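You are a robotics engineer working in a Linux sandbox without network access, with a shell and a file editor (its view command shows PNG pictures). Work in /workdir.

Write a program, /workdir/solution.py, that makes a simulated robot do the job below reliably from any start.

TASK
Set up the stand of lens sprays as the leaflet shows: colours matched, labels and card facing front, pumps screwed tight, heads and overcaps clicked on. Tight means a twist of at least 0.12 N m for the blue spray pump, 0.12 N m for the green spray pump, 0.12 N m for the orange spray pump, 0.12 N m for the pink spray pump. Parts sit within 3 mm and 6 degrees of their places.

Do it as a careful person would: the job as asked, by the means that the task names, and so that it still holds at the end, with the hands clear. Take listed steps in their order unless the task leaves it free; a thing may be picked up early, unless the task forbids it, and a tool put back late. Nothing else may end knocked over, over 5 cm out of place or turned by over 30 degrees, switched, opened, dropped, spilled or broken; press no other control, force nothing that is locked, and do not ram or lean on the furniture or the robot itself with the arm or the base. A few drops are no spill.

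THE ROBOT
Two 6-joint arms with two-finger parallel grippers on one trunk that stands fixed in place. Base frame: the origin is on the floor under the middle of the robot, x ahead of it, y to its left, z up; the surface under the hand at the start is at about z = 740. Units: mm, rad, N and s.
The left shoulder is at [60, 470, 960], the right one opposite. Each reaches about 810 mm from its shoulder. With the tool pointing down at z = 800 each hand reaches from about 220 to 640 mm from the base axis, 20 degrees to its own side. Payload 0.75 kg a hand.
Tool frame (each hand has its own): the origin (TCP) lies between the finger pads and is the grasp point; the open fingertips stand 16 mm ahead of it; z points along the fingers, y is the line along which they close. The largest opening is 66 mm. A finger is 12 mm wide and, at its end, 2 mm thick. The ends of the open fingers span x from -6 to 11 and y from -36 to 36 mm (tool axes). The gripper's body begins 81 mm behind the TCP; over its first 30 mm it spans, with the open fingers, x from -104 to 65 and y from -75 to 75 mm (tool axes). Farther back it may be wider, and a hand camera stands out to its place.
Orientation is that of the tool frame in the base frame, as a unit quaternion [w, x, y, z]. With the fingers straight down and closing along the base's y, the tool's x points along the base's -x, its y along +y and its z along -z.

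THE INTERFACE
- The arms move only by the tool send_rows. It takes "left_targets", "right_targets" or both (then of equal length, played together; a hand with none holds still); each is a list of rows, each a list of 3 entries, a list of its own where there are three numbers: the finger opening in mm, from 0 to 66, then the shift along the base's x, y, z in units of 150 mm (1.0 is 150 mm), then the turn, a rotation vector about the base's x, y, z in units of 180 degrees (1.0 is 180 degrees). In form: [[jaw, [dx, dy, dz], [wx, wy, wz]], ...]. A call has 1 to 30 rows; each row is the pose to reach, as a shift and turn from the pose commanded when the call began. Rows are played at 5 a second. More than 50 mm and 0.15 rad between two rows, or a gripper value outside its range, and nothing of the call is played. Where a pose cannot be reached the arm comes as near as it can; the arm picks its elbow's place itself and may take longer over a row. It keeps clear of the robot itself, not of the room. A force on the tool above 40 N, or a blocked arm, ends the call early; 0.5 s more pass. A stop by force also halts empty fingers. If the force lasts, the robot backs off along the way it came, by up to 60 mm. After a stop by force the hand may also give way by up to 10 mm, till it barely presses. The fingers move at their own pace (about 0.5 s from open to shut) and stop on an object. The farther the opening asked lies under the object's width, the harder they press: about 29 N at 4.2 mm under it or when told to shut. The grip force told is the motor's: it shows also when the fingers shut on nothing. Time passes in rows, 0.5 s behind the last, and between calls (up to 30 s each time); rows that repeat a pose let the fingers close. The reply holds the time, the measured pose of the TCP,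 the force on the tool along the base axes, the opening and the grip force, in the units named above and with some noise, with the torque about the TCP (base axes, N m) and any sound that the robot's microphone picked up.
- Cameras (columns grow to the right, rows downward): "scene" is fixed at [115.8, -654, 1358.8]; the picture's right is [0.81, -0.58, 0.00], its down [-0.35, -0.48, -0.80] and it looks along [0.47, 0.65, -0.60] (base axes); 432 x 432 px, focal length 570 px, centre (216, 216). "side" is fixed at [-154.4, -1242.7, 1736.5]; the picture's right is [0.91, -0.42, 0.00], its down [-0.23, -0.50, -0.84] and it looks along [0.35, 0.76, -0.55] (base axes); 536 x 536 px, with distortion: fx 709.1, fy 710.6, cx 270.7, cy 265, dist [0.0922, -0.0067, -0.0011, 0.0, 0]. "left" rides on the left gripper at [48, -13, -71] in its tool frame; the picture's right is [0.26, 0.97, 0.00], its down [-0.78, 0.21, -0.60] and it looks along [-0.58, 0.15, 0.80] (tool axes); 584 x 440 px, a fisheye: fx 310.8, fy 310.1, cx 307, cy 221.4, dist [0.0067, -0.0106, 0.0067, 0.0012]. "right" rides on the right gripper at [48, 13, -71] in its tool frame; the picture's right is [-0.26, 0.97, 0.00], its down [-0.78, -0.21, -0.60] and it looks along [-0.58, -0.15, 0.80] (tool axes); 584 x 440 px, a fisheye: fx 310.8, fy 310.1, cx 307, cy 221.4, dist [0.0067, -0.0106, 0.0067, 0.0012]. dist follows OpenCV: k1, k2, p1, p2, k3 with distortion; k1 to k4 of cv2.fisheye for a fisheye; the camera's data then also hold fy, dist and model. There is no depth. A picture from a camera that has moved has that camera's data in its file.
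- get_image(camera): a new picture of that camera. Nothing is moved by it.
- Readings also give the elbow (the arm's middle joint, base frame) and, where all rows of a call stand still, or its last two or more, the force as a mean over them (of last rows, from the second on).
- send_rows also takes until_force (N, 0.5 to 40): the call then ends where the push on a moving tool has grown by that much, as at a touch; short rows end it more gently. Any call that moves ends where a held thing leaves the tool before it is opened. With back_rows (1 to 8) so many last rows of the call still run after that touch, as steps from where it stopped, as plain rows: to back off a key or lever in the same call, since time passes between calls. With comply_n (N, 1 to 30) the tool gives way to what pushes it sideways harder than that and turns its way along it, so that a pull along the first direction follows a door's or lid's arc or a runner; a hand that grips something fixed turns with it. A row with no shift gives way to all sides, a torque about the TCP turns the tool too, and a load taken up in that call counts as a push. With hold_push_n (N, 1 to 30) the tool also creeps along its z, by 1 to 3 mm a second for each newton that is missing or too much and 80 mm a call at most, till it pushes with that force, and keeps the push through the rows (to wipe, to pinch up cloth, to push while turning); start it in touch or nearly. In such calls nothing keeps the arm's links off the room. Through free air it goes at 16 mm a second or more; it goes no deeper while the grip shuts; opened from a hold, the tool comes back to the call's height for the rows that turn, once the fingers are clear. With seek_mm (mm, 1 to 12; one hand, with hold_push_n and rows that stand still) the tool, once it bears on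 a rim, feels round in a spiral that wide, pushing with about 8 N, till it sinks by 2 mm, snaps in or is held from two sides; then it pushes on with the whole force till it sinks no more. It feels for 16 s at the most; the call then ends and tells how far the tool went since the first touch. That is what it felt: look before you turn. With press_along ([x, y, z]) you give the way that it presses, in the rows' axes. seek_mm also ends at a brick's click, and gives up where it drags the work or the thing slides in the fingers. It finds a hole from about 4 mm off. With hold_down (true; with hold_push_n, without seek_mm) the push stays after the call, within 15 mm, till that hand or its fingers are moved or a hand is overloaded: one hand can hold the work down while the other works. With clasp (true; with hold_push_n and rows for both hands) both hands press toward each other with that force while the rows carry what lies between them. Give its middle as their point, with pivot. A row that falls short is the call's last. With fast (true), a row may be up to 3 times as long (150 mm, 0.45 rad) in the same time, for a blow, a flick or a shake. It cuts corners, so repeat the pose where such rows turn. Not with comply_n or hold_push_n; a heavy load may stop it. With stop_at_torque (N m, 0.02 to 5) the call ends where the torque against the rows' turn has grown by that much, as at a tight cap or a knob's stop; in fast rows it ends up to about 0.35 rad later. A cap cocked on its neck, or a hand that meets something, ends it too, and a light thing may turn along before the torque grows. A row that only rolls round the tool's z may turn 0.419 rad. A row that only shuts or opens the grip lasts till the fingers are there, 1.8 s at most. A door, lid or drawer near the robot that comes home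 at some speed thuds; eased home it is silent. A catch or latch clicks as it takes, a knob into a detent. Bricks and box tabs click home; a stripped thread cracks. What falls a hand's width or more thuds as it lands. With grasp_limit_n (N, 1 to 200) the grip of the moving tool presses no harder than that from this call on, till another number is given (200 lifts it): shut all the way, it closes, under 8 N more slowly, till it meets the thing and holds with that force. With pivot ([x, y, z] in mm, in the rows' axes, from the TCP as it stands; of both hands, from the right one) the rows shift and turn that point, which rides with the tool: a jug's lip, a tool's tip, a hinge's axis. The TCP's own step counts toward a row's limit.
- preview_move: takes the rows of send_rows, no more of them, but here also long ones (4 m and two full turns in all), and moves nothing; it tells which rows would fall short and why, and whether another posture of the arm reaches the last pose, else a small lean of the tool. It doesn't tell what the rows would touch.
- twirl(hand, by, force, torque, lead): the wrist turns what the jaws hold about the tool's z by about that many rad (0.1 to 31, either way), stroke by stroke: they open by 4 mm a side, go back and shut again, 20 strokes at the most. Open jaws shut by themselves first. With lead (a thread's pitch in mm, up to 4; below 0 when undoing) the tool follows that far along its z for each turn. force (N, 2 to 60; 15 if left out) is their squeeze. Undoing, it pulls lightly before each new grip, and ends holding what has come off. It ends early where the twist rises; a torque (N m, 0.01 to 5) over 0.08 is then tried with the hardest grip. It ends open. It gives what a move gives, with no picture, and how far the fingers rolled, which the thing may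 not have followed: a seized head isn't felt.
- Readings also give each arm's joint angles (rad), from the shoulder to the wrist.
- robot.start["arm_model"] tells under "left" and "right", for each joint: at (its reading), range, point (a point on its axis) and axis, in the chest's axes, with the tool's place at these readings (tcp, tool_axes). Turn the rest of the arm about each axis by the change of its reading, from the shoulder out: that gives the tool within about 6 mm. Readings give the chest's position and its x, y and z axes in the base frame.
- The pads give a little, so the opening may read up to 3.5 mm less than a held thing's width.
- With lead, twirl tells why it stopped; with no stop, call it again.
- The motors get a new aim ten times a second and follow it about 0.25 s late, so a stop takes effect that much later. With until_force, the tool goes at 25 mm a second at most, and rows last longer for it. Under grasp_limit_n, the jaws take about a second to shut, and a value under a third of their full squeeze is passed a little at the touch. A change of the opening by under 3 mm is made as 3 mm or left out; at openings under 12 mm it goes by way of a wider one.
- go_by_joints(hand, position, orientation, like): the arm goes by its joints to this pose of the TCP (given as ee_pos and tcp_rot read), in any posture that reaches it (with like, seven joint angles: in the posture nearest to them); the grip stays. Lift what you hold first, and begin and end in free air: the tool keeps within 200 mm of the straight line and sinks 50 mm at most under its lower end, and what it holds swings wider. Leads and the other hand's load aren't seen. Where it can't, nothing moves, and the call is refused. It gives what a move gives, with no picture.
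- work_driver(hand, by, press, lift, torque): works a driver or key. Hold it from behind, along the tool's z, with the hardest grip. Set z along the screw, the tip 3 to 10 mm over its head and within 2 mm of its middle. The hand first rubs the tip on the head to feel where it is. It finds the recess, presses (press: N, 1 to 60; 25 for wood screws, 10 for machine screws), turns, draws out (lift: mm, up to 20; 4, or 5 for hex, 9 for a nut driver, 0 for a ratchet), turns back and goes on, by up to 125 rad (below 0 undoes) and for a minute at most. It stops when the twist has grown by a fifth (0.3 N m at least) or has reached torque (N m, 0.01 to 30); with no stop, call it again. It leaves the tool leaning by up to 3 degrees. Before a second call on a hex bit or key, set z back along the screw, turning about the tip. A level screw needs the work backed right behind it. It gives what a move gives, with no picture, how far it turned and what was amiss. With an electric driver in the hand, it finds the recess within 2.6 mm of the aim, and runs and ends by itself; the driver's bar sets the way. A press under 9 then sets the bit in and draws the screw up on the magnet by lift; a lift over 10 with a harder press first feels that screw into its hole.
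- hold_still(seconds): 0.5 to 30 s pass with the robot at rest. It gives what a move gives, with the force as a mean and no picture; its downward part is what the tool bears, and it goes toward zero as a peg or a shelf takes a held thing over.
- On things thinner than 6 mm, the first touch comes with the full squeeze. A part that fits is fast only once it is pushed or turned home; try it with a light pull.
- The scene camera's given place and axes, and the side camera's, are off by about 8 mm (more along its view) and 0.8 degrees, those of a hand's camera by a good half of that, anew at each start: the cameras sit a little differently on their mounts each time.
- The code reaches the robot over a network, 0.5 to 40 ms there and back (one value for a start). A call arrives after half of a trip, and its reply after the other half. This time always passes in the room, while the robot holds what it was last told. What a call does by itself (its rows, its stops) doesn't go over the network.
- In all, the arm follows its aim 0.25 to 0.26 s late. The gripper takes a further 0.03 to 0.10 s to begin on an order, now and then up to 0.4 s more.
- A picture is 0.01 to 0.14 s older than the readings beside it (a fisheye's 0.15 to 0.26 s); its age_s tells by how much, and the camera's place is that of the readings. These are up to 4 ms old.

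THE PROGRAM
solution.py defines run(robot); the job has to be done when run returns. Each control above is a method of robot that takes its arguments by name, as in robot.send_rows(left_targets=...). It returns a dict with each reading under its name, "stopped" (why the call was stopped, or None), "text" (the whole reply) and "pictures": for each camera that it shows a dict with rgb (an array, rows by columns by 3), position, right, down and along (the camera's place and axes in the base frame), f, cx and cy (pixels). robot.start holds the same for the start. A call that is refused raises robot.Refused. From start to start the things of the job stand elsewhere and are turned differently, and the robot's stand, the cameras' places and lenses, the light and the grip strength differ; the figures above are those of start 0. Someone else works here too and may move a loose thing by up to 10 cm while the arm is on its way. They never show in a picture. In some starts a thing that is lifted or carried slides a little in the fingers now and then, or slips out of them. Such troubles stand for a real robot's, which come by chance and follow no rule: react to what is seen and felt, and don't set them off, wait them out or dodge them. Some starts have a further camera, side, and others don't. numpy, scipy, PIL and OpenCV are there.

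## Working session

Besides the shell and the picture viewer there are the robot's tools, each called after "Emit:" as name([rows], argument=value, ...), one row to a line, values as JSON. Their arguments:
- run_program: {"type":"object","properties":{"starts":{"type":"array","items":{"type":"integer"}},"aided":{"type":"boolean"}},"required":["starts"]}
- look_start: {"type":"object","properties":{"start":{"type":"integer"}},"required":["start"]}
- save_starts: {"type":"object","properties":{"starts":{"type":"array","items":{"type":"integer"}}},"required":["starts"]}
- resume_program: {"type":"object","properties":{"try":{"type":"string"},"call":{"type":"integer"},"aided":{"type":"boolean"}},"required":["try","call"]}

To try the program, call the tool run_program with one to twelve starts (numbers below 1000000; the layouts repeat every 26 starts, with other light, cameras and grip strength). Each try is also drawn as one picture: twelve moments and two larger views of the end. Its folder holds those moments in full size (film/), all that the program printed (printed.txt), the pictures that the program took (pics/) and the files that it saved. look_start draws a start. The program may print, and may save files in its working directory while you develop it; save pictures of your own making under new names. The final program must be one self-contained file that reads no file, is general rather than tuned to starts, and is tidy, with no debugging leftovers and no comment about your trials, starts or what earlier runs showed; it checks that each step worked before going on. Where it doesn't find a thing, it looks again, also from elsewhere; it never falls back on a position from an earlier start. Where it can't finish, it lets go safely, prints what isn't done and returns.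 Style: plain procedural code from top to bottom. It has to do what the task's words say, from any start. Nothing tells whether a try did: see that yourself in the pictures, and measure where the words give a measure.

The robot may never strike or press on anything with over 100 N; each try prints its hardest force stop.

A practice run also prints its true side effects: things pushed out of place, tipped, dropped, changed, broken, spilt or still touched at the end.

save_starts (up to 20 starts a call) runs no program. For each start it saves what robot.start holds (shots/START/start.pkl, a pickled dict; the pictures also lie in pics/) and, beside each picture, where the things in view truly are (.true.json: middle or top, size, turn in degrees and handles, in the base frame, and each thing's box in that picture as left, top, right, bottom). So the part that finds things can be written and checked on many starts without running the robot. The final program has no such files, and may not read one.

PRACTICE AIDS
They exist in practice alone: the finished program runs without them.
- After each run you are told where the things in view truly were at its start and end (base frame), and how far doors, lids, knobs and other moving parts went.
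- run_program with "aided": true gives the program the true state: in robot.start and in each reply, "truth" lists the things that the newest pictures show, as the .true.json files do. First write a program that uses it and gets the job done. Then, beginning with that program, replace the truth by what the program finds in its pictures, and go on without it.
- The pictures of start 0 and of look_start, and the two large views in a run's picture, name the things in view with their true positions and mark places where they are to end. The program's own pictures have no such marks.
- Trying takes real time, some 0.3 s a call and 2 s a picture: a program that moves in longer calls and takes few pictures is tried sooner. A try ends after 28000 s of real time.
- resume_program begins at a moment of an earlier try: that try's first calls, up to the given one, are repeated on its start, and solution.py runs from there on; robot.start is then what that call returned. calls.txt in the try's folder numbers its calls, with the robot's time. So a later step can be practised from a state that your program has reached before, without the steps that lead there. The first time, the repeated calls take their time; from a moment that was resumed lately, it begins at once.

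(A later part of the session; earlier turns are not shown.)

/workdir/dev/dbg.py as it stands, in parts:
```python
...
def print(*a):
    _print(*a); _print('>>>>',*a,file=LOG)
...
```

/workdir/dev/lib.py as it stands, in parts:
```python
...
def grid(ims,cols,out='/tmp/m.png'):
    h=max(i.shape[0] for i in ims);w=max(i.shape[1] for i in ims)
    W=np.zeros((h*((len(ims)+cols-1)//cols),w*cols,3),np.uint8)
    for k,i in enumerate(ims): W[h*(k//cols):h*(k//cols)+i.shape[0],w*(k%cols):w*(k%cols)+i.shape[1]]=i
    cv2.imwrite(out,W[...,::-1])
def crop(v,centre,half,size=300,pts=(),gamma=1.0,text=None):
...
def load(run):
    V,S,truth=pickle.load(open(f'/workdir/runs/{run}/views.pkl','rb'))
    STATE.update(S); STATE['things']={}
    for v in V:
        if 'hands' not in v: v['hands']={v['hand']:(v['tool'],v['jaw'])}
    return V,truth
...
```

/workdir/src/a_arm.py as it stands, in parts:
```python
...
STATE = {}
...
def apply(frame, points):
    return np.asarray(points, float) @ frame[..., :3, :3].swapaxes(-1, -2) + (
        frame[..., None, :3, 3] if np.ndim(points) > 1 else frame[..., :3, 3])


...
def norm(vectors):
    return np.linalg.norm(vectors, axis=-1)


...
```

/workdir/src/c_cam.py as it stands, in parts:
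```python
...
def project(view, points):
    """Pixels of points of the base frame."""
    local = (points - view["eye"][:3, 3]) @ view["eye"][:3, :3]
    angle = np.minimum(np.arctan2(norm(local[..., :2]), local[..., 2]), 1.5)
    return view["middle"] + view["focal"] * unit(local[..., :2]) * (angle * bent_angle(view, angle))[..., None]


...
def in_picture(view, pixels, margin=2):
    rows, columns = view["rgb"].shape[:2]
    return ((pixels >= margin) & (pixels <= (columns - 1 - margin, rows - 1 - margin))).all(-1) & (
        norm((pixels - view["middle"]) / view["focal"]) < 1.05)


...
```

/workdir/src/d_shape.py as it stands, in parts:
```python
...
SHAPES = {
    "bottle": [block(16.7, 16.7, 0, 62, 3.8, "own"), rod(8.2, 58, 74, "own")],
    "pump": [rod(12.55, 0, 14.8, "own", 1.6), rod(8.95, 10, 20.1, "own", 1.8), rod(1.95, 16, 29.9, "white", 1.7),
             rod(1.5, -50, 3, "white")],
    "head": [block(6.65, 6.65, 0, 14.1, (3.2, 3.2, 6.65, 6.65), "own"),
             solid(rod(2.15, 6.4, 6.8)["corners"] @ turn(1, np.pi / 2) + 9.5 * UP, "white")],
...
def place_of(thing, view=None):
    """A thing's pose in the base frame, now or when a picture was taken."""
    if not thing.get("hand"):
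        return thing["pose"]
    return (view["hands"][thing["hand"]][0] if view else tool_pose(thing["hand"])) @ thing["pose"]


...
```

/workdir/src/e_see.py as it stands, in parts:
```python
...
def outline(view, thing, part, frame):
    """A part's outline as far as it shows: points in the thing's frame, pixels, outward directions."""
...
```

```bash
cd /workdir && grep -v "lift\|rest fit\|held fit" runs/020_start2/log.txt | cut -c1-200 | sed -n 1,200p | awk '!/STROKE/ || (NR%2==0)' | head -120
```

```text
  22 MARK bottle_blue 48
  22 PLAN blue bottle ([('left', (33.5), [([90.0, 60.0], '', 0.0), ([0.0, 60.0], '', 0.0)])], (0))
  25 width 33.2 17.4
  28   down blue bottle [ 0.92 -0.77 -1.43] [-3.2, 2.2, 11.7]
  30 MISS blue bottle [-0.58 -0.79 -0.59] -0.48
  30 MARK bottle_green 88
  30 PLAN green bottle ([('left', (33.5), [([62.0, 60.0], '', 0.1), ([0.0, 60.0], '', 0.0)])], (0))
  33 width 33.2 19.2
  36   down green bottle [ 0.49 -1.69 -1.31] [-4.2, 2.8, 9.9]
  38 MISS green bottle [-0.85 -0.87 -0.62] -0.36
  38 MARK bottle_orange 130
  38 PLAN orange bottle ([('left', (33.5), [([7.0, 55.0], '', 0.0), ([-90.0, 55.0], '', 0.0)])], (0))
  41 width 33.3 19.3
  44   down orange bottle [ 0.64 -0.6  -1.71] [-1.9, 3.3, 7.6]
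  46 MISS orange bottle [ 0.23  1.46 -0.06] -0.28
  46 MARK bottle_pink 171
  46 PLAN pink bottle ([('left', (33.5), [([21.0, 55.0], '', 0.0), ([-90.0, 55.0], '', 2.2)])], (0))
  49 width 33.3 18.4
  52   down pink bottle [ 0.17 -0.3  19.89] [-3.6, 4.2, 5.5]
  52   down pink bottle [ 0.74 -0.37 -0.58] [-4.0, 6.5, 8.5]
  54 MISS pink bottle [ 0.92  2.03 -0.36] 0.7
  54 MARK pump_blue 221
  54 PLAN blue pump ([('right', (25), [([-0.0, 45.0], '', 1.8), ([45.0, 45.0], '', 2.0)])], (0))
  57 width 24.1 19.7
  60   down blue pump [ 0.48  0.71 49.57] [1.0, 1.0, 2.8]
  60   down blue pump [ 0.58 -0.22 53.75] [-1.3, -1.7, 2.1]
  60   down blue pump [-0.72  1.88 62.81] [1.9, 5.3, 6.1]
  60   down blue pump [-0.33  0.05 49.31] [-0.9, -2.5, 3.1]
  60   down blue pump [-1.29  2.45 54.7 ] [0.6, 0.7, 3.6]
  60   down blue pump [ 0.75  1.31 56.79] [0.6, 1.4, 2.8]
  62   down blue pump [ 0.19 -2.15 52.78] [-4.4, -8.2, 2.5]
  62   down blue pump [1.   2.09 6.54] [-2.1, -2.9, 5.3]
  64 MISS blue pump [0.61 0.77 0.06] -0.0
  64 MARK screw_blue 350
  64 ARC left 13 40.0 65.0
  68 STROKE 0.33 14.0 0.01 [ 0.04 -0.01  0.02  0.06  0.   -0.05] 67.66
  70 STROKE 1.0 14.0 0.02 [ 0.05  0.06  0.    0.11  0.03 -0.07] 66.37
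  72 STROKE 1.67 14.0 -0.0 [-0.02  0.04  0.01  0.04  0.01 -0.06] 65.46
  74 STROKE 2.33 14.0 -0.01 [ 0.09  0.06 -0.02  0.04  0.   -0.06] 63.94
  76 STROKE 3.0 14.0 0.03 [ 0.04  0.03  0.    0.08 -0.01  0.06] 62.22
  78 STROKE 3.67 18.9 0.22 [0.28 0.28 0.16 0.28 0.22 0.24] 61.49
  81 MISS blue pump [ 0.34  0.46 -0.2 ] 0.0
  81 MARK pump_green 569
  81 PLAN green pump ([('right', (25), [([-30.0, 55.0], '', 1.5), ([45.0, 55.0], '', 1.1)])], (0))
  84 width 24.1 18.1
  87   down green pump [ 1.64  0.41 57.72] [1.0, 1.4, 2.7]
  87   down green pump [-0.05  0.39 49.29] [-2.4, -2.3, 1.5]
  87   down green pump [ 0.22  0.33 48.61] [1.2, 1.2, 2.4]
  87   down green pump [ 1.1   0.53 61.12] [1.2, 0.0, 2.7]
  87   down green pump [ 0.97  1.84 60.14] [1.2, 0.4, 3.5]
  87   down green pump [-0.7   1.16 58.93] [-0.1, 0.6, 3.6]
  89   down green pump [ 0.3  -0.03 49.31] [0.6, 0.8, 2.6]
  91 MISS green pump [ 0.51  0.88 -0.53] 0.0
  91 MARK screw_green 699
  91 ARC left 13 10.0 65.0
  95 STROKE 0.33 14.0 0.02 [ 0.03  0.03 -0.01  0.03  0.05  0.  ] 66.65
  97 STROKE 1.0 14.0 -0.01 [ 0.05 -0.02  0.07 -0.02 -0.05 -0.04] 65.45
  99 STROKE 1.67 14.0 -0.02 [-0.04 -0.02 -0.04  0.    0.01 -0.03] 63.42
 101 STROKE 2.33 14.0 -0.01 [ 0.04  0.01 -0.05  0.01  0.04 -0.04] 62.61
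 103 STROKE 3.0 14.0 0.03 [ 0.05 -0.04  0.02  0.01  0.01  0.09] 61.28
 105 STROKE 3.67 14.0 0.17 [0.17 0.14 0.13 0.14 0.24 0.16] 60.33
 107 MISS green pump [ 0.52  0.15 -0.04] 0.0
 107 MARK pump_orange 909
 107 PLAN orange pump ([('right', (25), [([45.0, 55.0], '', 1.7), ([90.0, 55.0], '', 1.1)])], (0))
 110 width 24.1 19.5
 113   down orange pump [-0.34  0.39 50.08] [0.7, 0.5, 2.4]
 113   down orange pump [ 1.03  1.14 11.85] [0.1, -0.6, 6.7]
 113   down orange pump [ 0.99  0.99 11.84] [-4.8, -5.4, 10.3]
 113   down orange pump [0.73 1.49 6.03] [-1.7, -2.7, 6.1]
 115 MISS orange pump [ 0.19  0.78 -0.36] -0.0
 115 MARK screw_orange 984
 115 ARC right 13 110.0 55.0
 119 STROKE 0.33 14.0 0.03 [-0.04  0.    0.05  0.08  0.05 -0.06] 66.84
 121 STROKE 1.0 14.0 -0.0 [-0.02 -0.01  0.03  0.07  0.02 -0.13] 65.97
 123 STROKE 1.67 14.0 0.05 [0.04 0.02 0.05 0.   0.11 0.05] 64.05
 125 STROKE 2.33 14.0 0.05 [-0.02  0.04  0.07  0.04  0.06  0.03] 63.18
 127 STROKE 3.0 14.0 0.07 [0.02 0.   0.01 0.09 0.01 0.16] 61.79
 129 STROKE 3.67 18.9 0.24 [0.28 0.19 0.24 0.22 0.3  0.2 ] 60.6
 132 MISS orange pump [-0.33  1.12 -0.46] -0.0
 132 MARK pump_pink 1194
 132 PLAN pink pump ([('right', (25), [([-15.0, 55.0], '', 1.5), ([90.0, 55.0], '', 1.1)])], (0))
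 135 width 24.1 17.3
 138   down pink pump [ 0.73 -0.94 49.29] [0.0, -0.2, 2.7]
 138   down pink pump [ 0.61  0.67 13.78] [-4.5, -4.3, 12.8]
 138   down pink pump [ 1.16  2.08 13.22] [-3.8, -5.9, 14.5]
 138   down pink pump [ 0.91  0.85 13.38] [-0.8, -1.7, 6.7]
 138   down pink pump [ 0.9   0.96 13.  ] [0.4, -1.7, 8.1]
 138   down pink pump [ 0.28  2.45 13.23] [-1.9, -0.4, 13.7]
 140   down pink pump [ 0.63 -0.59 50.44] [0.7, 0.3, 3.3]
 140   down pink pump [0.89 1.74 6.99] [-2.9, -3.9, 7.7]
 142 MISS pink pump [ 0.33  2.17 -1.31] 0.0
 142 MARK screw_pink 1325
 142 ARC right 13 100.0 65.0
 147 STROKE 0.67 14.0 -0.0 [-0.02  0.01  0.04 -0.02  0.   -0.03] 66.18
 149 STROKE 1.33 14.0 0.01 [ 0.03  0.    0.03  0.01  0.   -0.01] 64.94
 151 STROKE 2.0 14.0 0.01 [ 0.    0.01  0.07 -0.04  0.03 -0.01] 63.64
 153 STROKE 2.67 14.0 -0.01 [-0.02  0.04 -0.02  0.   -0.01 -0.02] 62.58
 155 STROKE 3.33 14.0 0.17 [0.17 0.18 0.2  0.15 0.13 0.2 ] 61.08
 157 STROKE 4.0 18.9 0.2 [0.25 0.26 0.14 0.2  0.17 0.3 ] 60.48
 160 MISS pink pump [-0.22  1.7  -1.19] -0.0
 160 MARK head_blue 1561
 160 PLAN blue head ([('right', (13.8), [([-32.0, 65.0], '', 1.6), ([-60.0, 65.0], '', 0.7)]), ('left', (13.8), [([-30.0, 60.0], '', 0.6), ([-0.0, 60.0], '', 0.0)])], (0))
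 163 width 12.2 33.0
 166 PLAN blue head ([('left', (13.8), [([-30.0, 60.0], '', 1.2), ([-0.0, 60.0], '', 0.0)])], (0))
 169 width 12.6 33.1
 172   down blue head [ 0.94 -0.85  2.11] [0.4, -1.6, 6.4]
 172   down blue head [ 1.42 -1.18  3.2 ] [-2.6, 2.4, 5.7]
 172    press [-0.27 -1.22 -1.37] [-2.65, 2.39, 9.73]
 172    press [-0.36  0.09 -3.07] [-1.26, 1.42, 12.16]
 172   SAID heard: snap
 172    press [-0.24  0.53 -2.61] [-2.18, 2.83, 13.38]
 174 MISS blue head [ 2.09 -2.3  -2.62] -0.7
>>>> blue head: it does not sit right on its pump
 174 TROUBLE click_head 1646
 175 PLAN blue head ([('left', (13.8), [([-3.0, 60.0], '', 0.0), ([-0.0, 60.0], '', 0.0)])], (0))
 178 width 12.6 32.7
>>>> blue head: the blue pump is not where it was
 181 TROUBLE click_head 1668
 184 inspect blue head [342.98  45.7  759.02] [ 0.97 -0.23  0.  ] 1.0 [-1.    0.06 -0.  ] ((0.0), (0.0))
 186 inspect blue head [244.28 345.02 750.85] [ 0.51  0.86 -0.  ] 1.0 [-1.    0.01 -0.  ] ((0.1083461623133446), (0.0))
```

```bash
cd /workdir && sed -n '/MARK head_blue/,/TROUBLE/p' runs/020_start2/log.txt | grep -v lift | tail -16 | cut -c1-160; python3 - <<'E'
exec(open('dev/lib.py').read())
V,_=load('020_start2')
for i in (172,173):
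    for t in V[i]['truth'] or []:
        if 'blue' in t['name']: print(i,t['name'],t['centre'],t['size'],t['yaw'],t.get('foot_top_z'))
ims=[]
for i in (170,171,172,173):
    v=V[i]; STATE['things']=V[min(i+1,174)]['things']; p=STATE['things']['pump','blue']; h=STATE['things']['head','blue']
    c=project(v,apply(p['pose'],(0,0,26)))
    pts=[(outline(v,t,q,place_of(t,v))[1],col) for t,col in((p,(255,255,0)),(h,(255,0,0))) for q in SHAPES[t['kind']]]
    ims.append(crop(v,c,75,400,pts))
grid(ims,4)
E
```

```text
 169 width 12.6 33.1
 170 held fit blue head 0.69 0.56 [-1.19 -0.26  0.56] [-0.71 -1.63 -1.1 ]
 171 held fit blue head 0.47 0.38 [ 0.03  0.23 -0.16] [ 0.21 -0.33  0.27]
 172 held fit blue head 0.38 0.31 [ 0.25 -0.04  0.18] [-0.42  0.2  -0.23]
 172 rest fit blue pump 0.45 [0.07 0.38 0.51] [0. 0. 0.]
 172   down blue head [ 0.94 -0.85  2.11] [0.4, -1.6, 6.4]
 172   down blue head [ 1.42 -1.18  3.2 ] [-2.6, 2.4, 5.7]
 172    press [-0.27 -1.22 -1.37] [-2.65, 2.39, 9.73]
 172    press [-0.36  0.09 -3.07] [-1.26, 1.42, 12.16]
 172   SAID heard: snap
 172    press [-0.24  0.53 -2.61] [-2.18, 2.83, 13.38]
 174 rest fit blue pump 0.19 [ 0.14  1.8  -0.8 ] [0. 0. 0.]
 174 rest fit blue head 0.7 [-1.48 -0.3   1.74] [ 0.  -0.  -0.7]
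 174 MISS blue head [ 2.09 -2.3  -2.62] -0.7
>>>> blue head: it does not sit right on its pump
 174 TROUBLE click_head 1646
172 blue atomiser bottle [463.0, 107.0, 796.0] [34.0, 34.0, 74.0] -91.0 [759.0, 833.0]
172 blue spray pump [463.0, 107.0, 811.0] [25.0, 25.0, 80.0] -46.0 [771.0, 851.0]
172 blue spray head [463.0, 107.0, 851.0] [14.0, 14.0, 14.0] -91.0 [844.0, 858.0]
172 blue overcap [383.0, -170.0, 762.0] [22.0, 22.0, 27.0] -90.0 [749.0, 776.0]
173 blue atomiser bottle [463.0, 107.0, 796.0] [34.0, 34.0, 74.0] -91.0 [759.0, 833.0]
173 blue spray pump [463.0, 107.0, 811.0] [25.0, 25.0, 80.0] -46.0 [771.0, 851.0]
173 blue spray head [463.0, 107.0, 851.0] [14.0, 14.0, 14.0] -91.0 [844.0, 858.0]
173 blue overcap [383.0, -170.0, 762.0] [22.0, 22.0, 27.0] -90.0 [749.0, 776.0]
```

View /tmp/m.png

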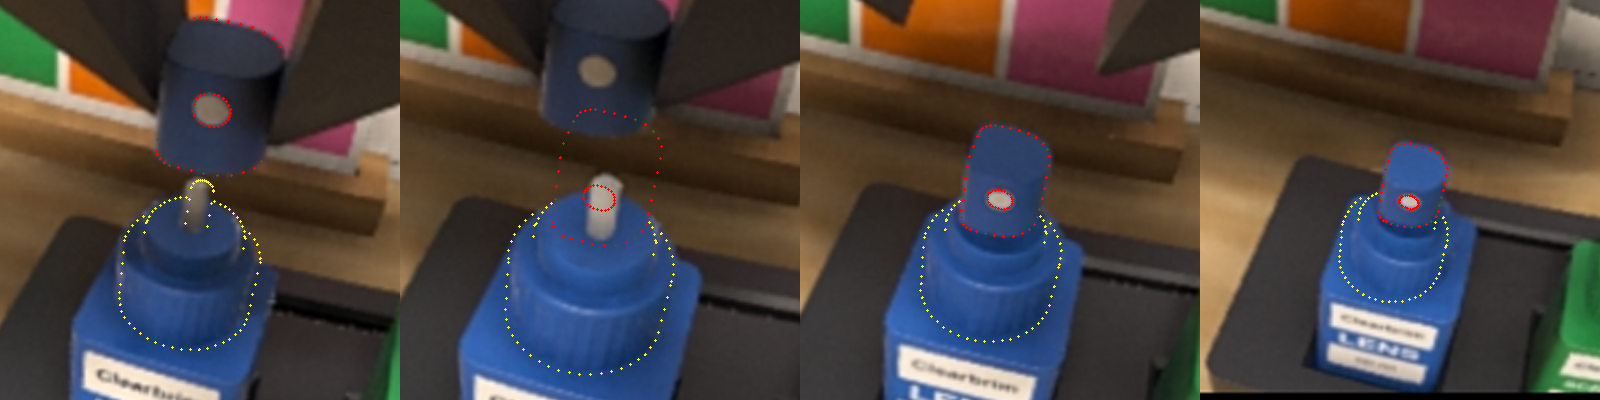

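```bash
cd /workdir && grep -h "TRUE.*\(head\|overcap\|pump\)" runs/01[0-6]_*/printed.txt | awk '{$1="";print}' | awk '{n=NF; if ($0 ~ /8[1-9][0-9]\.0\]/) print}' | sort | uniq -c | sort -rn | head -12; python3 - <<'E'
import pickle
T=pickle.load(open('/workdir/runs/020_start2/texts.pkl','rb'))
for i in range(252,300):
    n,t=T[i]
    L=[l.split(':')[1] for l in t.split('\n') if l.startswith(('right_ee','right_wrist','right_joint a'))]
    print(i,n[:3],''.join(L).replace(' ',''))
E
```

```text
      3  TRUE orange spray pump [459.0, -11.0, 811.0] -41.0 0 [771.0, 851.0]
      3  TRUE orange spray pump [458.0, -12.0, 811.0] -41.0 0 [771.0, 851.0]
      3  TRUE orange spray head [460.0, -11.0, 854.0] -90.0 2 [847.0, 861.0]
      2  TRUE orange spray pump [459.0, -11.0, 811.0] -43.0 0 [771.0, 851.0]
      1  TRUE orange spray pump [460.0, -9.0, 812.0] -40.0 4 [771.0, 853.0]
      1  TRUE orange spray pump [459.0, -13.0, 812.0] -41.0 2 [771.0, 852.0]
      1  TRUE orange spray pump [459.0, -12.0, 811.0] -42.0 0 [771.0, 851.0]
      1  TRUE orange spray pump [459.0, -12.0, 811.0] -41.0 1 [771.0, 852.0]
      1  TRUE orange spray pump [459.0, -11.0, 815.0] -36.0 1 [775.0, 856.0]
      1  TRUE orange spray pump [459.0, -11.0, 815.0] -152.0 1 [775.0, 855.0]
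      1  TRUE orange spray pump [459.0, -11.0, 814.0] 90.0 0 [774.0, 854.0]
      1  TRUE orange spray pump [459.0, -11.0, 813.0] -26.0 0 [773.0, 853.0]
252 get 
253 sen [461.1,103.9,910.5][-2.0,-2.8,2.7][1.012,0.873,0.0,0.885,-0.309,0.639,0.435]
254 sen [458.8,103.2,903.3][0.7,1.1,2.9][1.014,0.878,0.0,0.892,-0.302,0.641,0.438]
255 sen [457.3,103.4,900.9][-6.1,-11.0,0.8][1.014,0.88,0.0,0.892,-0.293,0.644,0.428]
256 sen [458.5,104.7,900.4][0.7,0.5,3.2][1.014,0.883,0.0,0.894,-0.304,0.63,0.44]
257 sen [458.5,104.4,897.5][0.2,0.2,3.6][1.014,0.885,0.0,0.901,-0.309,0.62,0.443]
258 sen [458.5,104.6,893.6][0.2,0.3,2.6][1.014,0.888,0.0,0.906,-0.312,0.611,0.449]
259 sen [458.5,104.3,891.0][1.0,1.0,2.8][1.014,0.892,0.0,0.909,-0.316,0.606,0.452]
260 sen [458.2,102.2,882.3][-7.3,-12.7,0.3][1.014,0.901,0.0,0.916,-0.323,0.606,0.461]
261 sen [457.2,104.5,882.7][-1.7,-0.4,2.9][1.014,0.901,0.0,0.92,-0.311,0.592,0.447]
262 sen [460.0,106.6,900.5][-0.7,-0.3,1.7][1.011,0.899,0.0,0.859,-0.274,0.651,0.405]
263 sen [461.5,107.6,901.9][-3.5,-5.1,2.3][1.011,0.899,0.0,0.859,-0.286,0.641,0.417]
264 sen [462.8,107.6,902.4][-0.5,-1.0,1.6][1.011,0.899,0.0,0.859,-0.295,0.639,0.426]
265 sen [462.1,105.9,899.6][1.5,3.4,2.1][1.011,0.899,0.0,0.866,-0.297,0.642,0.433]
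266 sen [462.6,106.7,896.4][1.2,2.9,2.4][1.011,0.906,0.0,0.867,-0.3,0.63,0.435]
267 sen [462.6,105.7,892.0][1.9,4.3,0.8][1.011,0.906,0.0,0.881,-0.307,0.614,0.442]
268 sen [462.9,106.5,892.1][-1.3,-1.7,2.1][1.011,0.906,0.0,0.881,-0.309,0.609,0.443]
269 sen [465.1,108.0,908.6][-2.6,-5.2,1.2][1.009,0.899,0.0,0.841,-0.295,0.651,0.426]
270 sen [464.5,107.7,904.8][1.2,1.3,3.0][1.009,0.899,0.0,0.855,-0.297,0.635,0.424]
271 sen [464.4,107.3,901.1][-1.1,-2.1,3.0][1.009,0.904,0.0,0.857,-0.298,0.635,0.429]
272 sen [464.1,107.4,900.9][0.1,2.3,5.1][1.007,0.904,0.0,0.857,-0.288,0.634,0.412]
273 sen [463.7,106.6,901.0][-4.0,-6.8,2.3][1.009,0.904,0.0,0.852,-0.29,0.646,0.424]
274 sen [462.3,109.2,902.0][0.0,0.2,2.8][1.011,0.906,0.0,0.85,-0.284,0.639,0.419]
275 sen [462.3,109.1,901.0][-0.3,-2.0,4.7][1.011,0.906,0.0,0.853,-0.288,0.634,0.421]
276 sen [462.6,109.6,901.1][1.9,5.3,6.1][1.012,0.906,0.0,0.857,-0.298,0.625,0.424]
277 sen [460.5,106.4,904.5][1.8,3.3,1.8][1.011,0.887,0.0,0.874,-0.284,0.635,0.414]
278 sen [461.6,105.4,903.5][-1.1,-2.1,2.7][1.011,0.887,0.0,0.878,-0.298,0.634,0.429]
279 sen [461.8,105.4,900.4][-1.5,-2.6,3.6][1.011,0.892,0.0,0.878,-0.3,0.63,0.431]
280 sen [461.7,106.2,900.0][0.9,0.9,2.3][1.011,0.892,0.0,0.881,-0.3,0.621,0.435]
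281 sen [460.8,105.1,897.6][0.9,0.1,1.7][1.011,0.892,0.0,0.885,-0.297,0.627,0.422]
282 sen [461.3,106.0,896.9][0.8,0.5,3.1][1.011,0.895,0.0,0.885,-0.298,0.618,0.429]
283 sen [461.3,106.1,894.1][1.1,0.9,2.6][1.011,0.897,0.0,0.89,-0.304,0.609,0.435]
284 sen [461.0,105.8,887.7][-0.9,-2.5,3.1][1.011,0.906,0.0,0.894,-0.305,0.602,0.438]
285 sen [461.2,105.7,885.7][1.5,1.1,3.0][1.011,0.908,0.0,0.901,-0.312,0.592,0.443]
286 sen [461.3,105.8,881.3][1.2,2.1,2.6][1.011,0.911,0.0,0.909,-0.319,0.578,0.459]
287 sen [460.9,104.7,875.6][-2.9,-4.0,2.0][1.011,0.918,0.0,0.913,-0.321,0.578,0.461]
288 sen [461.0,106.9,872.2][0.9,1.3,2.3][1.011,0.925,0.0,0.911,-0.321,0.56,0.461]
289 sen [461.0,106.2,869.8][1.6,0.6,1.8][1.011,0.925,0.0,0.922,-0.328,0.548,0.464]
290 sen [461.5,106.3,866.8][0.9,0.7,2.8][1.011,0.93,0.0,0.923,-0.333,0.541,0.469]
291 sen [461.5,106.4,862.7][0.6,1.4,2.8][1.011,0.937,0.0,0.925,-0.339,0.532,0.476]
292 sen [461.1,105.6,858.3][0.0,0.4,2.4][1.011,0.939,0.0,0.935,-0.346,0.522,0.485]
293 sen [461.3,105.8,854.0][0.7,0.7,3.7][1.011,0.946,0.0,0.937,-0.351,0.513,0.49]
294 sen [461.1,106.0,852.0][0.4,1.0,3.5][1.011,0.949,0.0,0.937,-0.353,0.51,0.494]
295 sen [461.1,106.0,851.5][-0.3,1.7,2.9][1.011,0.951,0.0,0.937,-0.354,0.51,0.494]
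296 sen [461.5,106.7,851.5][-2.0,-0.6,6.0][1.011,0.951,0.0,0.937,-0.358,0.503,0.499]
297 sen [462.0,106.3,883.7][2.6,3.5,-5.4][1.011,0.925,0.0,0.864,-0.3,0.63,0.436]
298 sen [462.2,107.1,901.3][2.2,5.7,1.6][1.012,0.901,0.0,0.859,-0.293,0.642,0.421]
299 sen [462.4,107.0,901.3][-1.2,-0.3,0.8][1.012,0.901,0.0,0.859,-0.295,0.642,0.424]
```

```bash
cd /workdir && sed -n '/MARK pump_blue/,$p' runs/020_start4/log.txt | grep -v "lift\|STROKE" | cut -c1-170 | head -75; sed -n '/MARK screw_blue/,$p' runs/020_start4/log.txt | grep STROKE | cut -c1-120
```

```text
  62 MARK pump_blue 231
  62 PLAN blue pump ([('right', (25), [([0.0, 40.0], '', 2.5), ([44.0, 40.0], '', 5.0)])], (0))
  63 rest fit blue pump 0.6 [ 0.93  1.22 -0.27] [0. 0. 0.]
  64 rest fit blue pump 0.47 [ 0.88  0.51 -0.29] [ 0. -0. -0.]
  65 rest fit blue pump 0.41 [ 0.54  0.04 -0.66] [ 0. -0. -0.]
  65 width 24.4 18.2
  66 held fit blue pump 0.41 0.33 [-0.24 -0.3   0.93] [-0.42  0.44  0.49]
  67 held fit blue pump 0.51 0.41 [0.05 0.05 0.7 ] [-0.12  0.06  0.15]
  68 held fit blue pump 0.5 0.4 [-0.29  0.06 -0.34] [ 0.13 -0.14 -0.15]
  68 rest fit blue bottle 0.83 [ 1.67 -3.03  0.22] [ 0.   -0.   -0.55]
  68   down blue pump [-1.7   0.38 49.26] [-8.1, -14.4, 0.7]
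  68   down blue pump [ 0.25  0.83 12.17] [-1.6, -1.2, 7.0]
  68   down blue pump [0.93 1.05 6.52] [-1.4, -1.3, 5.0]
  70 rest fit blue bottle 0.6 [-0.18 -0.03 -2.73] [ 0.    0.   -0.34]
  70 rest fit blue pump 0.61 [ 1.95  2.07 -5.49] [-0. -0. -0.]
  70 MISS blue pump [-0.19 -0.11  0.55] -0.0
  70 MARK screw_blue 296
  70 ARC left 13 80.0 65.0
  71 rest fit blue pump 0.47 [1.16 2.18 1.03] [ 0. -0. -0.]
  72 rest fit blue pump 0.54 [-0.71 -0.83  0.71] [-0. -0.  0.]
  73 rest fit blue pump 0.53 [-0.12  0.   -0.31] [-0.  0.  0.]
  74 rest fit blue pump 0.5 [ 0.6  -0.03 -0.29] [-0.  0.  0.]
  75 rest fit blue pump 0.5 [-0.48 -0.15 -0.84] [-0.  0.  0.]
  76 rest fit blue pump 0.48 [-0.5  -0.27 -0.65] [-0.  0.  0.]
  77 rest fit blue pump 0.5 [ 0.92  1.1  -0.44] [-0.  0.  0.]
  78 rest fit blue pump 0.46 [-0.04 -0.9  -0.68] [-0.  0.  0.]
  79 rest fit blue pump 0.49 [ 0.61 -0.05 -1.54] [-0.  0.  0.]
  80 rest fit blue pump 0.48 [-0.89 -0.51  0.37] [-0.  0.  0.]
  81 rest fit blue pump 0.45 [ 0.44  0.11 -1.11] [-0.  0.  0.]
  82 rest fit blue pump 0.44 [-0.58  0.58 -0.32] [-0.  0.  0.]
  83 rest fit blue pump 0.41 [ 0.36 -0.53 -1.06] [-0.  0.  0.]
  84 rest fit blue pump 0.47 [ 2.31 -0.24  0.19] [-0.  0.  0.]
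  84   SAID stopped in row 5 (left hand): the held thing left the tool; the commanded pose is now the measured one
>>>> blue pump: the left arm was stopped: stopped in row 5 (left hand): the held thing left the tool; the commanded pose is now the measured one
  84 TROUBLE fit_pump 506
  84 rest fit blue pump 0.0 [0. 0. 0.] [0. 0. 0.]
>>>> blue pump: the blue pump is not found
 100 TROUBLE fit_pump 551
 100 rest fit blue pump 0.0 [0. 0. 0.] [0. 0. 0.]
 108 inspect blue pump [237.23 274.97 754.74] [-0.  0. -1.] -0.0 None [array([0.72, 0.31, 0.64, 0.39, 0.4 ]), array([0.66, 0.13, 0.87, 0.57, 0.4 ])]
>>>> blue pump: the blue pump is not found
 117 TROUBLE fit_pump 595
 117 MARK pump_green 595
 117 PLAN green pump ([('right', (25), [([-30.0, 55.0], '', 1.7), ([59.0, 55.0], '', 1.9)])], (0))
 118 rest fit green pump 0.63 [ 2.53  0.46 -0.4 ] [ 0. -0.  0.]
 119 rest fit green pump 0.61 [-1.52  0.85 -1.6 ] [-0.  0. -0.]
 120 rest fit green pump 0.53 [ 0.19 -0.1   0.56] [-0.  0. -0.]
 120 width 24.4 16.2
 121 held fit green pump 0.54 0.43 [-1.48 -0.06 -0.6 ] [-0.35 -0.42  0.11]
 122 held fit green pump 0.56 0.45 [0.11 0.08 0.6 ] [-0.23  0.15  0.01]
 123 held fit green pump 0.56 0.44 [ 0.35  0.05 -0.94] [ 0.01  0.04 -0.12]
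 123 rest fit green bottle 0.2 [-0.84  0.23 -2.57] [-0.   -0.   -8.14]
 123   down green pump [ 2.22 -1.14 56.32] [0.4, 1.4, 3.4]
 123   down green pump [ 1.16 -0.09 61.01] [2.2, 3.3, 2.3]
 123   down green pump [ 1.94  2.61 52.67] [6.6, 10.2, 8.0]
 123   down green pump [-0.99  0.73 54.26] [1.7, 2.0, 3.0]
 123   down green pump [ 0.32  1.9  52.15] [6.4, 10.1, 7.5]
 123   down green pump [ 0.53  0.07 61.07] [3.2, 5.4, 3.3]
 124 held fit green pump 0.57 0.46 [-0.43 -0.14  0.14] [ 0.2   1.17 -0.18]
 125 held fit green pump 0.54 0.43 [-0.05  0.07 -0.6 ] [-0.07  0.26  0.01]
 125 rest fit green bottle 0.19 [0.22 0.26 0.23] [ 0.   -0.    0.15]
 125   down green pump [-1.34 -0.8  50.42] [3.3, 5.0, 1.5]
 125   down green pump [ 1.28  0.78 53.9 ] [1.3, 2.2, 3.3]
 125   down green pump [-0.1   0.1  58.69] [0.9, 0.4, 3.3]
 125   down green pump [ 0.09  0.76 57.19] [3.2, 4.1, 2.4]
 125   down green pump [-2.29  2.21 52.79] [-1.3, -0.7, 4.5]
 125   down green pump [-0.91  1.61 52.74] [3.3, 2.4, 5.5]
 126 held fit green pump 0.53 0.44 [ 0.04 -0.31  0.22] [ 0.   1.9 -0.1]
 127 held fit green pump 0.53 0.43 [ 0.44  0.19 -0.05] [-0.33  1.69  0.11]
 127 rest fit green bottle 0.19 [-0.29 -1.23  0.27] [ 0.   -0.    0.69]
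 127   down green pump [-0.42  1.25 54.64] [1.7, 2.5, 3.3]
 127   down green pump [ 0.35 -0.12 51.7 ] [-4.8, -7.9, 4.7]
 127   down green pump [-0.71  1.48 56.52] [0.5, 1.4, 3.6]
 127   down green pump [ 0.93  2.3  51.64] [5.6, 9.3, 8.3]
 127   down green pump [-0.58  1.1  51.65] [-7.2, -10.8, 6.4]
  74 STROKE 0.33 14.0 0.03 [0.12 0.04 0.05 0.05 0.01 0.02] 69.68
  75 STROKE 0.67 14.0 0.02 [0.15 0.06 0.01 0.07 0.   0.02] 68.84
  76 STROKE 1.0 14.0 0.05 [0.11 0.03 0.03 0.14 0.01 0.02] 68.19
  77 STROKE 1.33 14.0 0.05 [0.1  0.05 0.   0.11 0.03 0.05] 67.75
  78 STROKE 1.67 14.0 -0.02 [ 0.07  0.02 -0.07  0.01 -0.01 -0.02] 67.07
  79 STROKE 2.0 14.0 0.02 [ 0.1   0.02  0.02  0.08  0.01 -0.04] 65.53
  80 STROKE 2.33 14.0 0.01 [ 0.14  0.08 -0.04  0.08  0.01 -0.02] 65.9
  81 STROKE 2.67 14.0 0.02 [0.12 0.05 0.01 0.04 0.05 0.  ] 64.79
  82 STROKE 3.0 14.0 0.07 [0.1  0.05 0.04 0.12 0.   0.11] 64.47
  83 STROKE 3.33 14.0 0.17 [0.25 0.2  0.19 0.2  0.15 0.14] 63.42
```

```bash
cd /workdir && cat > dev/trace.py <<'E'
import pickle,sys
run,name=sys.argv[1:3]; a,b=(int(x) for x in sys.argv[3:5]) if len(sys.argv)>3 else (0,9999)
V=pickle.load(open(f'/workdir/runs/{run}/views.pkl','rb'))[0]; last={}
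for i,v in list(enumerate(V))[a:b]:
    out=[]
    for t in v['truth'] or []:
        if any(all(w in t['name'] for w in n.split()) for n in name.split(',')):
            s=(*[int(c) for c in t['centre']],int(t['yaw']),t['tilt'])
            if last.get(t['name'])!=s: out.append('%s %s'%(t['name'].split()[0][0]+t['name'].split()[-1][:3],' '.join(map(str,s))))
            last[t['name']]=s
    if out: print(i+1,' | '.join(out))
E
python3 dev/trace.py 020_start4 "blue bottle,green bottle,blue pump" 62 90; echo; python3 dev/trace.py 020_start2 "blue bottle,pink bottle" 54 162;  python3 - <<'E'
import pickle
T=pickle.load(open('/workdir/runs/020_start4/texts.pkl','rb'))
for i in range(478,505):
    n,t=T[i]
    L=[l.split(':')[1] for l in t.split('\n') if l.startswith(('left_ee','left_wrist','left_ft','left_grip_w'))]
    print(i,n[:3],''.join(L).replace(' ',''))
E
```

```text
63 bbot 461 159 796 -90 0 | gbot 461 99 796 -90 0 | bpum 588 -65 795 -90 0
66 bpum 588 -65 871 -90 1
67 bpum 441 139 910 -30 3
68 bpum 459 154 889 -31 1
69 bbot 460 158 796 -91 0 | gbot 460 98 796 -90 0 | bpum 460 158 817 -25 0
75 bpum 460 158 817 -144 0
76 bbot 460 158 796 -90 0 | bpum 460 158 816 98 0
77 bbot 460 159 796 -90 0 | bpum 460 159 815 -20 0
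78 bbot 460 158 796 -90 0 | bpum 460 158 815 -141 0
79 bbot 461 158 796 -91 0 | gbot 460 97 796 -90 0 | bpum 461 158 814 100 0
80 gbot 461 97 796 -90 0 | bpum 461 158 813 -18 0
81 bpum 461 158 813 -138 0
82 bpum 461 158 812 105 0
83 bpum 461 158 811 -11 0
84 bbot 463 158 796 -92 0 | gbot 462 97 796 -91 0 | bpum 463 158 811 -27 0
85 bbot 479 155 796 -95 0 | gbot 474 95 796 -95 0 | bpum 479 155 811 -30 0

55 bbot 461 108 796 -90 0 | pbot 461 -71 796 -90 0
61 bbot 461 109 796 -90 0
68 bbot 461 109 796 -91 0
69 bbot 461 109 796 -92 0
72 bbot 461 108 796 -91 0
73 bbot 461 109 796 -92 0
74 bbot 461 108 796 -91 0
75 bbot 461 109 796 -92 0
78 bbot 461 108 796 -92 0
102 pbot 460 -71 796 -90 0
104 pbot 460 -72 796 -90 0
106 pbot 460 -72 796 -91 0
114 pbot 460 -71 796 -91 0
121 bbot 462 108 796 -92 0
122 pbot 461 -71 796 -91 0
131 bbot 462 108 796 -93 0 | pbot 460 -71 796 -91 0
139 pbot 460 -72 796 -91 0
141 bbot 462 108 796 -92 0
147 pbot 461 -72 796 -92 0
149 pbot 461 -72 796 -90 0
150 pbot 460 -72 796 -92 0
151 pbot 460 -72 796 -91 0
152 pbot 461 -72 796 -92 0
154 bbot 463 108 796 -92 0 | pbot 461 -72 796 -91 0
155 pbot 461 -72 796 -92 0
156 pbot 461 -72 796 -93 0
157 bbot 463 108 796 -93 0 | pbot 460 -72 796 -91 0
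158 pbot 460 -72 796 -92 0
159 pbot 459 -72 796 -93 0
478 sen [457.8,155.5,842.6][-7.3,6.4,0.2][-0.19,-0.04,0.01]36.3
479 sen [459.4,155.3,842.6][-3.3,2.7,1.0][0.1,0.21,0.08]36.3
480 sen [458.4,154.9,842.6][-4.1,5.1,0.1][-0.12,-0.22,-0.05]36.3
481 sen [458.4,153.7,841.8][-2.4,1.7,1.9][0.2,0.08,0.05]36.3
482 sen [458.3,153.6,841.8][-4.3,4.8,1.5][0.1,0.11,0.03]24.4
483 sen [456.3,152.1,841.7][7.5,-9.5,0.9][0.1,0.24,0.29]24.1
484 sen [456.8,153.2,841.7][4.8,-8.1,1.5][0.15,0.24,0.33]24.4
485 sen [456.8,155.6,841.7][4.8,-7.7,-1.2][0.17,0.17,0.34]24.4
486 sen [459.3,157.8,842.5][6.8,-6.2,-0.8][0.28,0.07,0.18]24.4
487 sen [459.3,158.9,843.1][5.4,-5.5,-0.3][0.28,0.16,0.17]24.4
488 sen [461.0,160.2,844.3][7.8,-7.0,-2.0][0.22,0.11,0.11]24.4
489 sen [461.6,160.0,844.3][6.7,-5.5,-3.3][0.07,0.32,0.09]24.4
490 sen [462.0,160.2,844.3][5.9,-4.8,-3.1][0.14,0.13,-0.04]36.3
491 sen [457.0,157.9,844.7][-5.9,7.7,1.0][-0.16,-0.01,-0.08]36.3
492 sen [458.4,154.8,844.0][-9.6,9.1,-0.1][-0.07,-0.17,-0.07]36.3
493 get 
494 sen [462.1,153.9,842.7][-7.3,7.8,2.5][0.13,0.17,0.08]36.3
495 sen [460.5,154.3,842.8][-5.5,4.8,0.9][-0.1,-0.19,-0.09]36.3
496 sen [460.7,154.7,842.5][-6.9,8.3,0.7][0.04,0.21,0.08]36.3
497 sen [461.7,153.0,841.7][-0.8,0.3,2.3][0.2,0.09,0.06]36.3
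498 sen [460.0,154.1,841.3][0.9,-1.6,0.7][-0.08,-0.19,-0.13]36.3
499 sen [458.9,155.5,841.9][-5.7,5.5,0.5][-0.12,-0.21,-0.06]24.1
500 sen [459.1,152.7,841.3][7.5,-10.3,1.3][0.14,0.23,0.34]24.4
501 sen [458.3,153.5,840.8][5.2,-9.0,-0.5][0.12,0.24,0.37]24.4
502 sen [457.1,153.8,841.7][3.7,-6.8,-1.1][0.28,0.12,0.29]24.1
503 sen [458.9,155.5,843.0][5.5,-7.0,-1.7][0.24,0.07,0.2]23.1
504 sen [460.7,158.9,844.2][-0.7,1.1,-0.1][-0.14,-0.18,-0.07]0.0
```

```bash
cd /workdir && sed -n '/MARK bottle_orange/,/TROUBLE/p' runs/020_start5/log.txt | grep -v "lift" | cut -c1-150 | head -40; tail -8 runs/020_start5/log.txt | cut -c1-200; echo; sed -n '/MARK head_blue/,$p' runs/020_start6/log.txt | grep -v "lift" | cut -c1-190 | head -36
```

```text
  38 MARK bottle_orange 131
  38 PLAN orange bottle ([('left', (16.5), [([47.0, 55.0], '', 3.9), ([-61.0, 55.0], '', 2.6)])], (0))
  39 rest fit orange bottle 0.52 [-0.96  0.05  0.23] [-0.   -0.    0.29]
  40 rest fit orange bottle 0.61 [-0.07 -0.21  0.05] [-0.   -0.   -0.74]
  41 rest fit orange bottle 0.59 [-0.21 -0.2   0.14] [-0.   -0.    0.03]
  41 width 15.6 17.8
  42 held fit orange bottle 0.46 0.36 [ 0.42  0.19 -1.37] [-0.53  0.5  -0.49]
  43 held fit orange bottle 0.52 0.42 [-0.04 -0.03  1.33] [-0.27 -0.37 -0.66]
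  44 held fit orange bottle 0.52 0.42 [ 0.66 -0.07 -0.09] [-0.19  0.12 -0.36]
  44 rest fit stand 0.77 [ 1.15 -0.56  0.14] [ 0.   -0.   -0.02]
  44   down orange bottle [ 0.94 -2.72 18.3 ] [1.5, -1.2, 4.9]
  44   down orange bottle [ 0.18 -0.71 19.91] [-3.1, 3.1, 5.1]
  44   down orange bottle [ 1.97 -1.83 20.51] [1.2, 0.1, 5.7]
  44   down orange bottle [ 0.75 -0.26 19.17] [-6.7, 7.2, 8.1]
  44   down orange bottle [ 2.09 -2.62 20.22] [-2.0, 0.6, 6.8]
  44   down orange bottle [ 0.89 -1.6  20.16] [2.0, -1.6, 4.2]
  45 held fit orange bottle 0.53 0.42 [-1.13  0.08  0.78] [-0.41 -1.16 -0.1 ]
  46 held fit orange bottle 0.55 0.44 [-0.43  0.38 -0.21] [-0.25 -0.15 -0.39]
  46 rest fit stand 0.76 [-0.2   0.38  0.12] [ 0.   -0.    0.02]
  46   down orange bottle [-0.67 -0.23 18.59] [-2.4, 1.2, 5.0]
  46   down orange bottle [ 1.39 -1.5  19.28] [-4.2, 3.7, 6.5]
  46   down orange bottle [ 1.34 -1.46 20.09] [-3.5, 4.3, 1.9]
  46   down orange bottle [ 0.58 -0.74 19.94] [-4.9, 6.5, 6.1]
  46   down orange bottle [-0.75 -1.1  18.85] [-7.9, 11.2, 8.7]
  46   down orange bottle [ 1.81 -2.29 19.59] [0.1, -0.2, 5.7]
  47 held fit orange bottle 0.54 0.43 [-1.7  -0.52  1.31] [ 0.3  -1.87  0.15]
  48 held fit orange bottle 0.54 0.44 [ 0.14  0.16 -0.04] [-0.09 -0.08  0.02]
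  48 rest fit stand 0.75 [ 0.32 -0.2  -0.22] [ 0.  -0.  -0.1]
  48   down orange bottle [ 0.58 -0.03 17.28] [-6.8, 8.4, 7.2]
  48   down orange bottle [ 0.68 -1.15 21.21] [-0.7, 0.3, 3.4]
  48   down orange bottle [ 0.87 -1.47 21.46] [-2.4, 3.3, 4.5]
  48   down orange bottle [-0.21 -1.8  20.83] [-3.7, 5.3, 2.9]
  48   down orange bottle [ 1.32 -1.97 21.88] [-2.6, 4.3, 5.7]
  48   down orange bottle [-0.24 -0.99 20.89] [-3.5, 3.5, 2.8]
>>>> orange bottle: the orange bottle does not go into its place
  48 TROUBLE stand_bottle 273
  73 TROUBLE fit_pump 403
  74 inspect blue pump [ 591.36 -173.35  817.98] [ 1. -0.  0.] 1.0 None [array([0.93, 0.36, 0.74, 0.27, 0.5 ]), array([0.92, 0.36, 0.74, 0.3 , 0.57])]
  75 inspect blue pump [ 595.4  -169.62  817.43] [ 1. -0. -0.] 1.0 None [array([0.74, 0.25, 0.75, 0.44, 0.47]), array([0.69, 0.23, 0.59, 0.22, 0.25])]
  75 rest fit blue pump 0.37 [ 0.1   0.   -0.05] [-0. -0. -0.]
>>>> blue pump: no way is found to move the blue pump
  75 TROUBLE fit_pump 407
>>>> enough
  75 MARK end 407

 207 MARK head_blue 1921
 207 PLAN blue head ([('right', (13.8), [([-84.0, 75.0], '', 2.5), ([60.0, 75.0], '', 1.2)]), ('left', (13.8), [([-15.0, 55.0], '', 0.7), ([-45.0, 55.0], '', 0.0)])], (0))
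 208 rest fit blue head 0.62 [-1.09 -1.71 -0.34] [ 0.  -0.  -0.3]
 209 rest fit blue head 0.57 [ 0.08 -0.02 -0.08] [-0.   -0.   -1.56]
 210 rest fit blue head 0.49 [ 0.16 -0.36  0.12] [-0.    0.   -0.54]
 210 width 12.6 27.1
 211 held fit blue head 0.35 0.29 [ 0.01  0.14 -0.33] [ 0.3  -1.39  0.59]
 212 held fit blue head 0.5 0.4 [-0.15 -0.18 -0.38] [ 0.15 -0.67 -0.44]
 213 rest fit blue head 0.67 [-0.47 -1.06  0.14] [ 0.   -0.   -0.41]
 213 PLAN blue head ([('left', (13.8), [([-15.0, 65.0], '', 1.8), ([-45.0, 65.0], '', 0.9)])], (0))
 214 rest fit blue head 0.67 [ 0.88 -2.19  0.11] [ 0.   -0.    1.02]
 215 rest fit blue head 0.65 [-0.36  0.23 -0.14] [ 0.   -0.    1.45]
 216 rest fit blue head 0.56 [ 0.18  0.08 -0.04] [ 0.   -0.   -0.34]
 216 width 12.6 26.9
 217 held fit blue head 0.37 0.31 [0.14 0.15 0.79] [-1.29 -0.62  0.57]
 218 held fit blue head 0.48 0.38 [-0.27  0.07 -0.12] [-0.5  -0.47 -0.05]
 219 held fit blue head 0.58 0.46 [-0.32  0.33  0.81] [-1.56 -0.6   1.13]
 219 rest fit blue pump 0.36 [ 0.02 -2.18  0.46] [ 0. -0.  0.]
 219   down blue head [ 2.54 -0.38  4.57] [-2.7, 3.7, 1.7]
 219   down blue head [ 0.56 -0.85  3.02] [-0.2, 0.6, 5.1]
 219    press [ 0.63  0.12 -0.13] [3.92, -2.44, 10.77]
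 219    press [ 0.61  0.54 -0.55] [2.43, -1.23, 14.08]
 219    press [-1.08  0.13  0.06] [4.11, -2.26, 19.24]
 219    press [-1.15  0.32  0.08] [3.71, -1.77, 20.15]
 219    press [-1.44  0.33 -0.53] [0.55, 0.65, 23.46]
 219   SAID stops so far: 1, the hardest at 40 N | stopped in row 4 (left hand): the force on the tool passed its limit at 40 N (the readings are from after the stop); the commanded pose is 
>>>> blue head: the left arm was stopped: stopped in row 4 (left hand): the force on the tool passed its limit at 40 N (the readings are from after the stop); the commanded pose is now the m
 219 TROUBLE click_head 2000
 219   SAID stops so far: 1, the hardest at 40 N
 219   SAID stops so far: 1, the hardest at 40 N
 220 held fit blue head 0.12 0.13 [ 0.24  0.24 -4.33] [-0.02  0.01  0.52]
 220   SAID stops so far: 1, the hardest at 40 N
 220   SAID stops so far: 1, the hardest at 40 N
 220   SAID stops so far: 1, the hardest at 40 N
 220   SAID stops so far: 1, the hardest at 40 N
 220   SAID stops so far: 1, the hardest at 40 N
```

```bash
cd /workdir && grep -n "seek_mm" runs/01*/solution.py | cut -c1-230 | grep -v "019\|018\|017"; grep -h -i "SAID" runs/01[1-6]_*/printed.txt | cut -c1-260 | sort | uniq -c | sort -rn | head -20; python3 dev/trace.py 020_start5 "orange bottle" 38 50; python3 dev/trace.py 020_start6 "blue head,blue pump" 216 235; head -5 runs/020_start5/log.txt | cut -c1-200
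```

```text
runs/016_start2/solution.py:1207:        r=call('send_rows',right_targets=[[0,[0,0,0],[0,0,0]]]*3,hold_push_n=8,seek_mm=4,press_along=[0,0,-1])
      1   15   SAID heard: snap
      1   13   SAID heard: snap
      1    7   SAID heard: thud
      1    0   SAID the right tool went since the first touch: [0.4, 5.1, 0.2]
      1    0   SAID the right tool went since the first touch: [0.1, -1.5, -1.0] | heard: snap | stopped in row 3 (right hand): it sank and bears again, or is held from two sides; the commanded pose is now the measured o
      1    0   SAID the right tool went since the first touch: [-1.5, 1.0, -5.2]
      1    0   SAID the right tool went since the first touch: [-1.1, -3.6, 0.2]
39 obot 281 231 786 18 0
42 obot 281 231 824 25 0
43 obot 462 -64 854 -83 2
44 obot 457 -60 834 -84 1
45 obot 459 -62 847 -84 2
46 obot 461 -61 841 -85 0
47 obot 459 -60 844 -85 1
48 obot 461 -60 844 -85 1
49 obot 331 -61 818 -54 3
50 obot 331 -61 786 -56 0
217 bpum 561 59 811 -62 0 | bhea 418 6 778 -59 0
218 bhea 541 86 883 -90 1
219 bhea 558 59 879 -91 2
220 bpum 561 59 811 -60 0 | bhea 433 154 791 23 52
221 bhea 433 146 756 4 90
232 bhea 430 145 779 21 90
233 bhea 439 156 783 -132 90
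234 bhea 434 160 756 -134 90
  22 MARK bottle_blue 48
  22 PLAN blue bottle ([('left', (33.5), [([63.0, 60.0], '', 0.0), ([-0.0, 60.0], '', 0.0)])], (0))
  23 rest fit blue bottle 0.64 [-0.05  0.65  0.42] [ 0.   -0.   -1.16]
  24 rest fit blue bottle 0.67 [-0.85 -0.18 -0.39] [ 0.   -0.    0.44]
  25 rest fit blue bottle 0.66 [-0.03  0.08  0.19] [ 0.   -0.    0.17]
```

```bash
cd /workdir && python3 - <<'E'
exec(open('dev/lib.py').read())
V,_=load('020_start6')
ims=[]
for i in list(range(219,240)):
    v=V[i]; t=[t for t in v['truth'] or [] if t['name']=='blue spray head']
    if not t: continue
    c=np.array(t[0]['centre'],float); d=norm(c-v['eye'][:3,3]); p=project(v,c)
    if in_picture(v,p) and d<200: ims.append(crop(v,p,310/d*20,230,gamma=.55,text='%d %d'%(i,d)))
grid(ims[:14],7)
E
```

```text
(no output)
```

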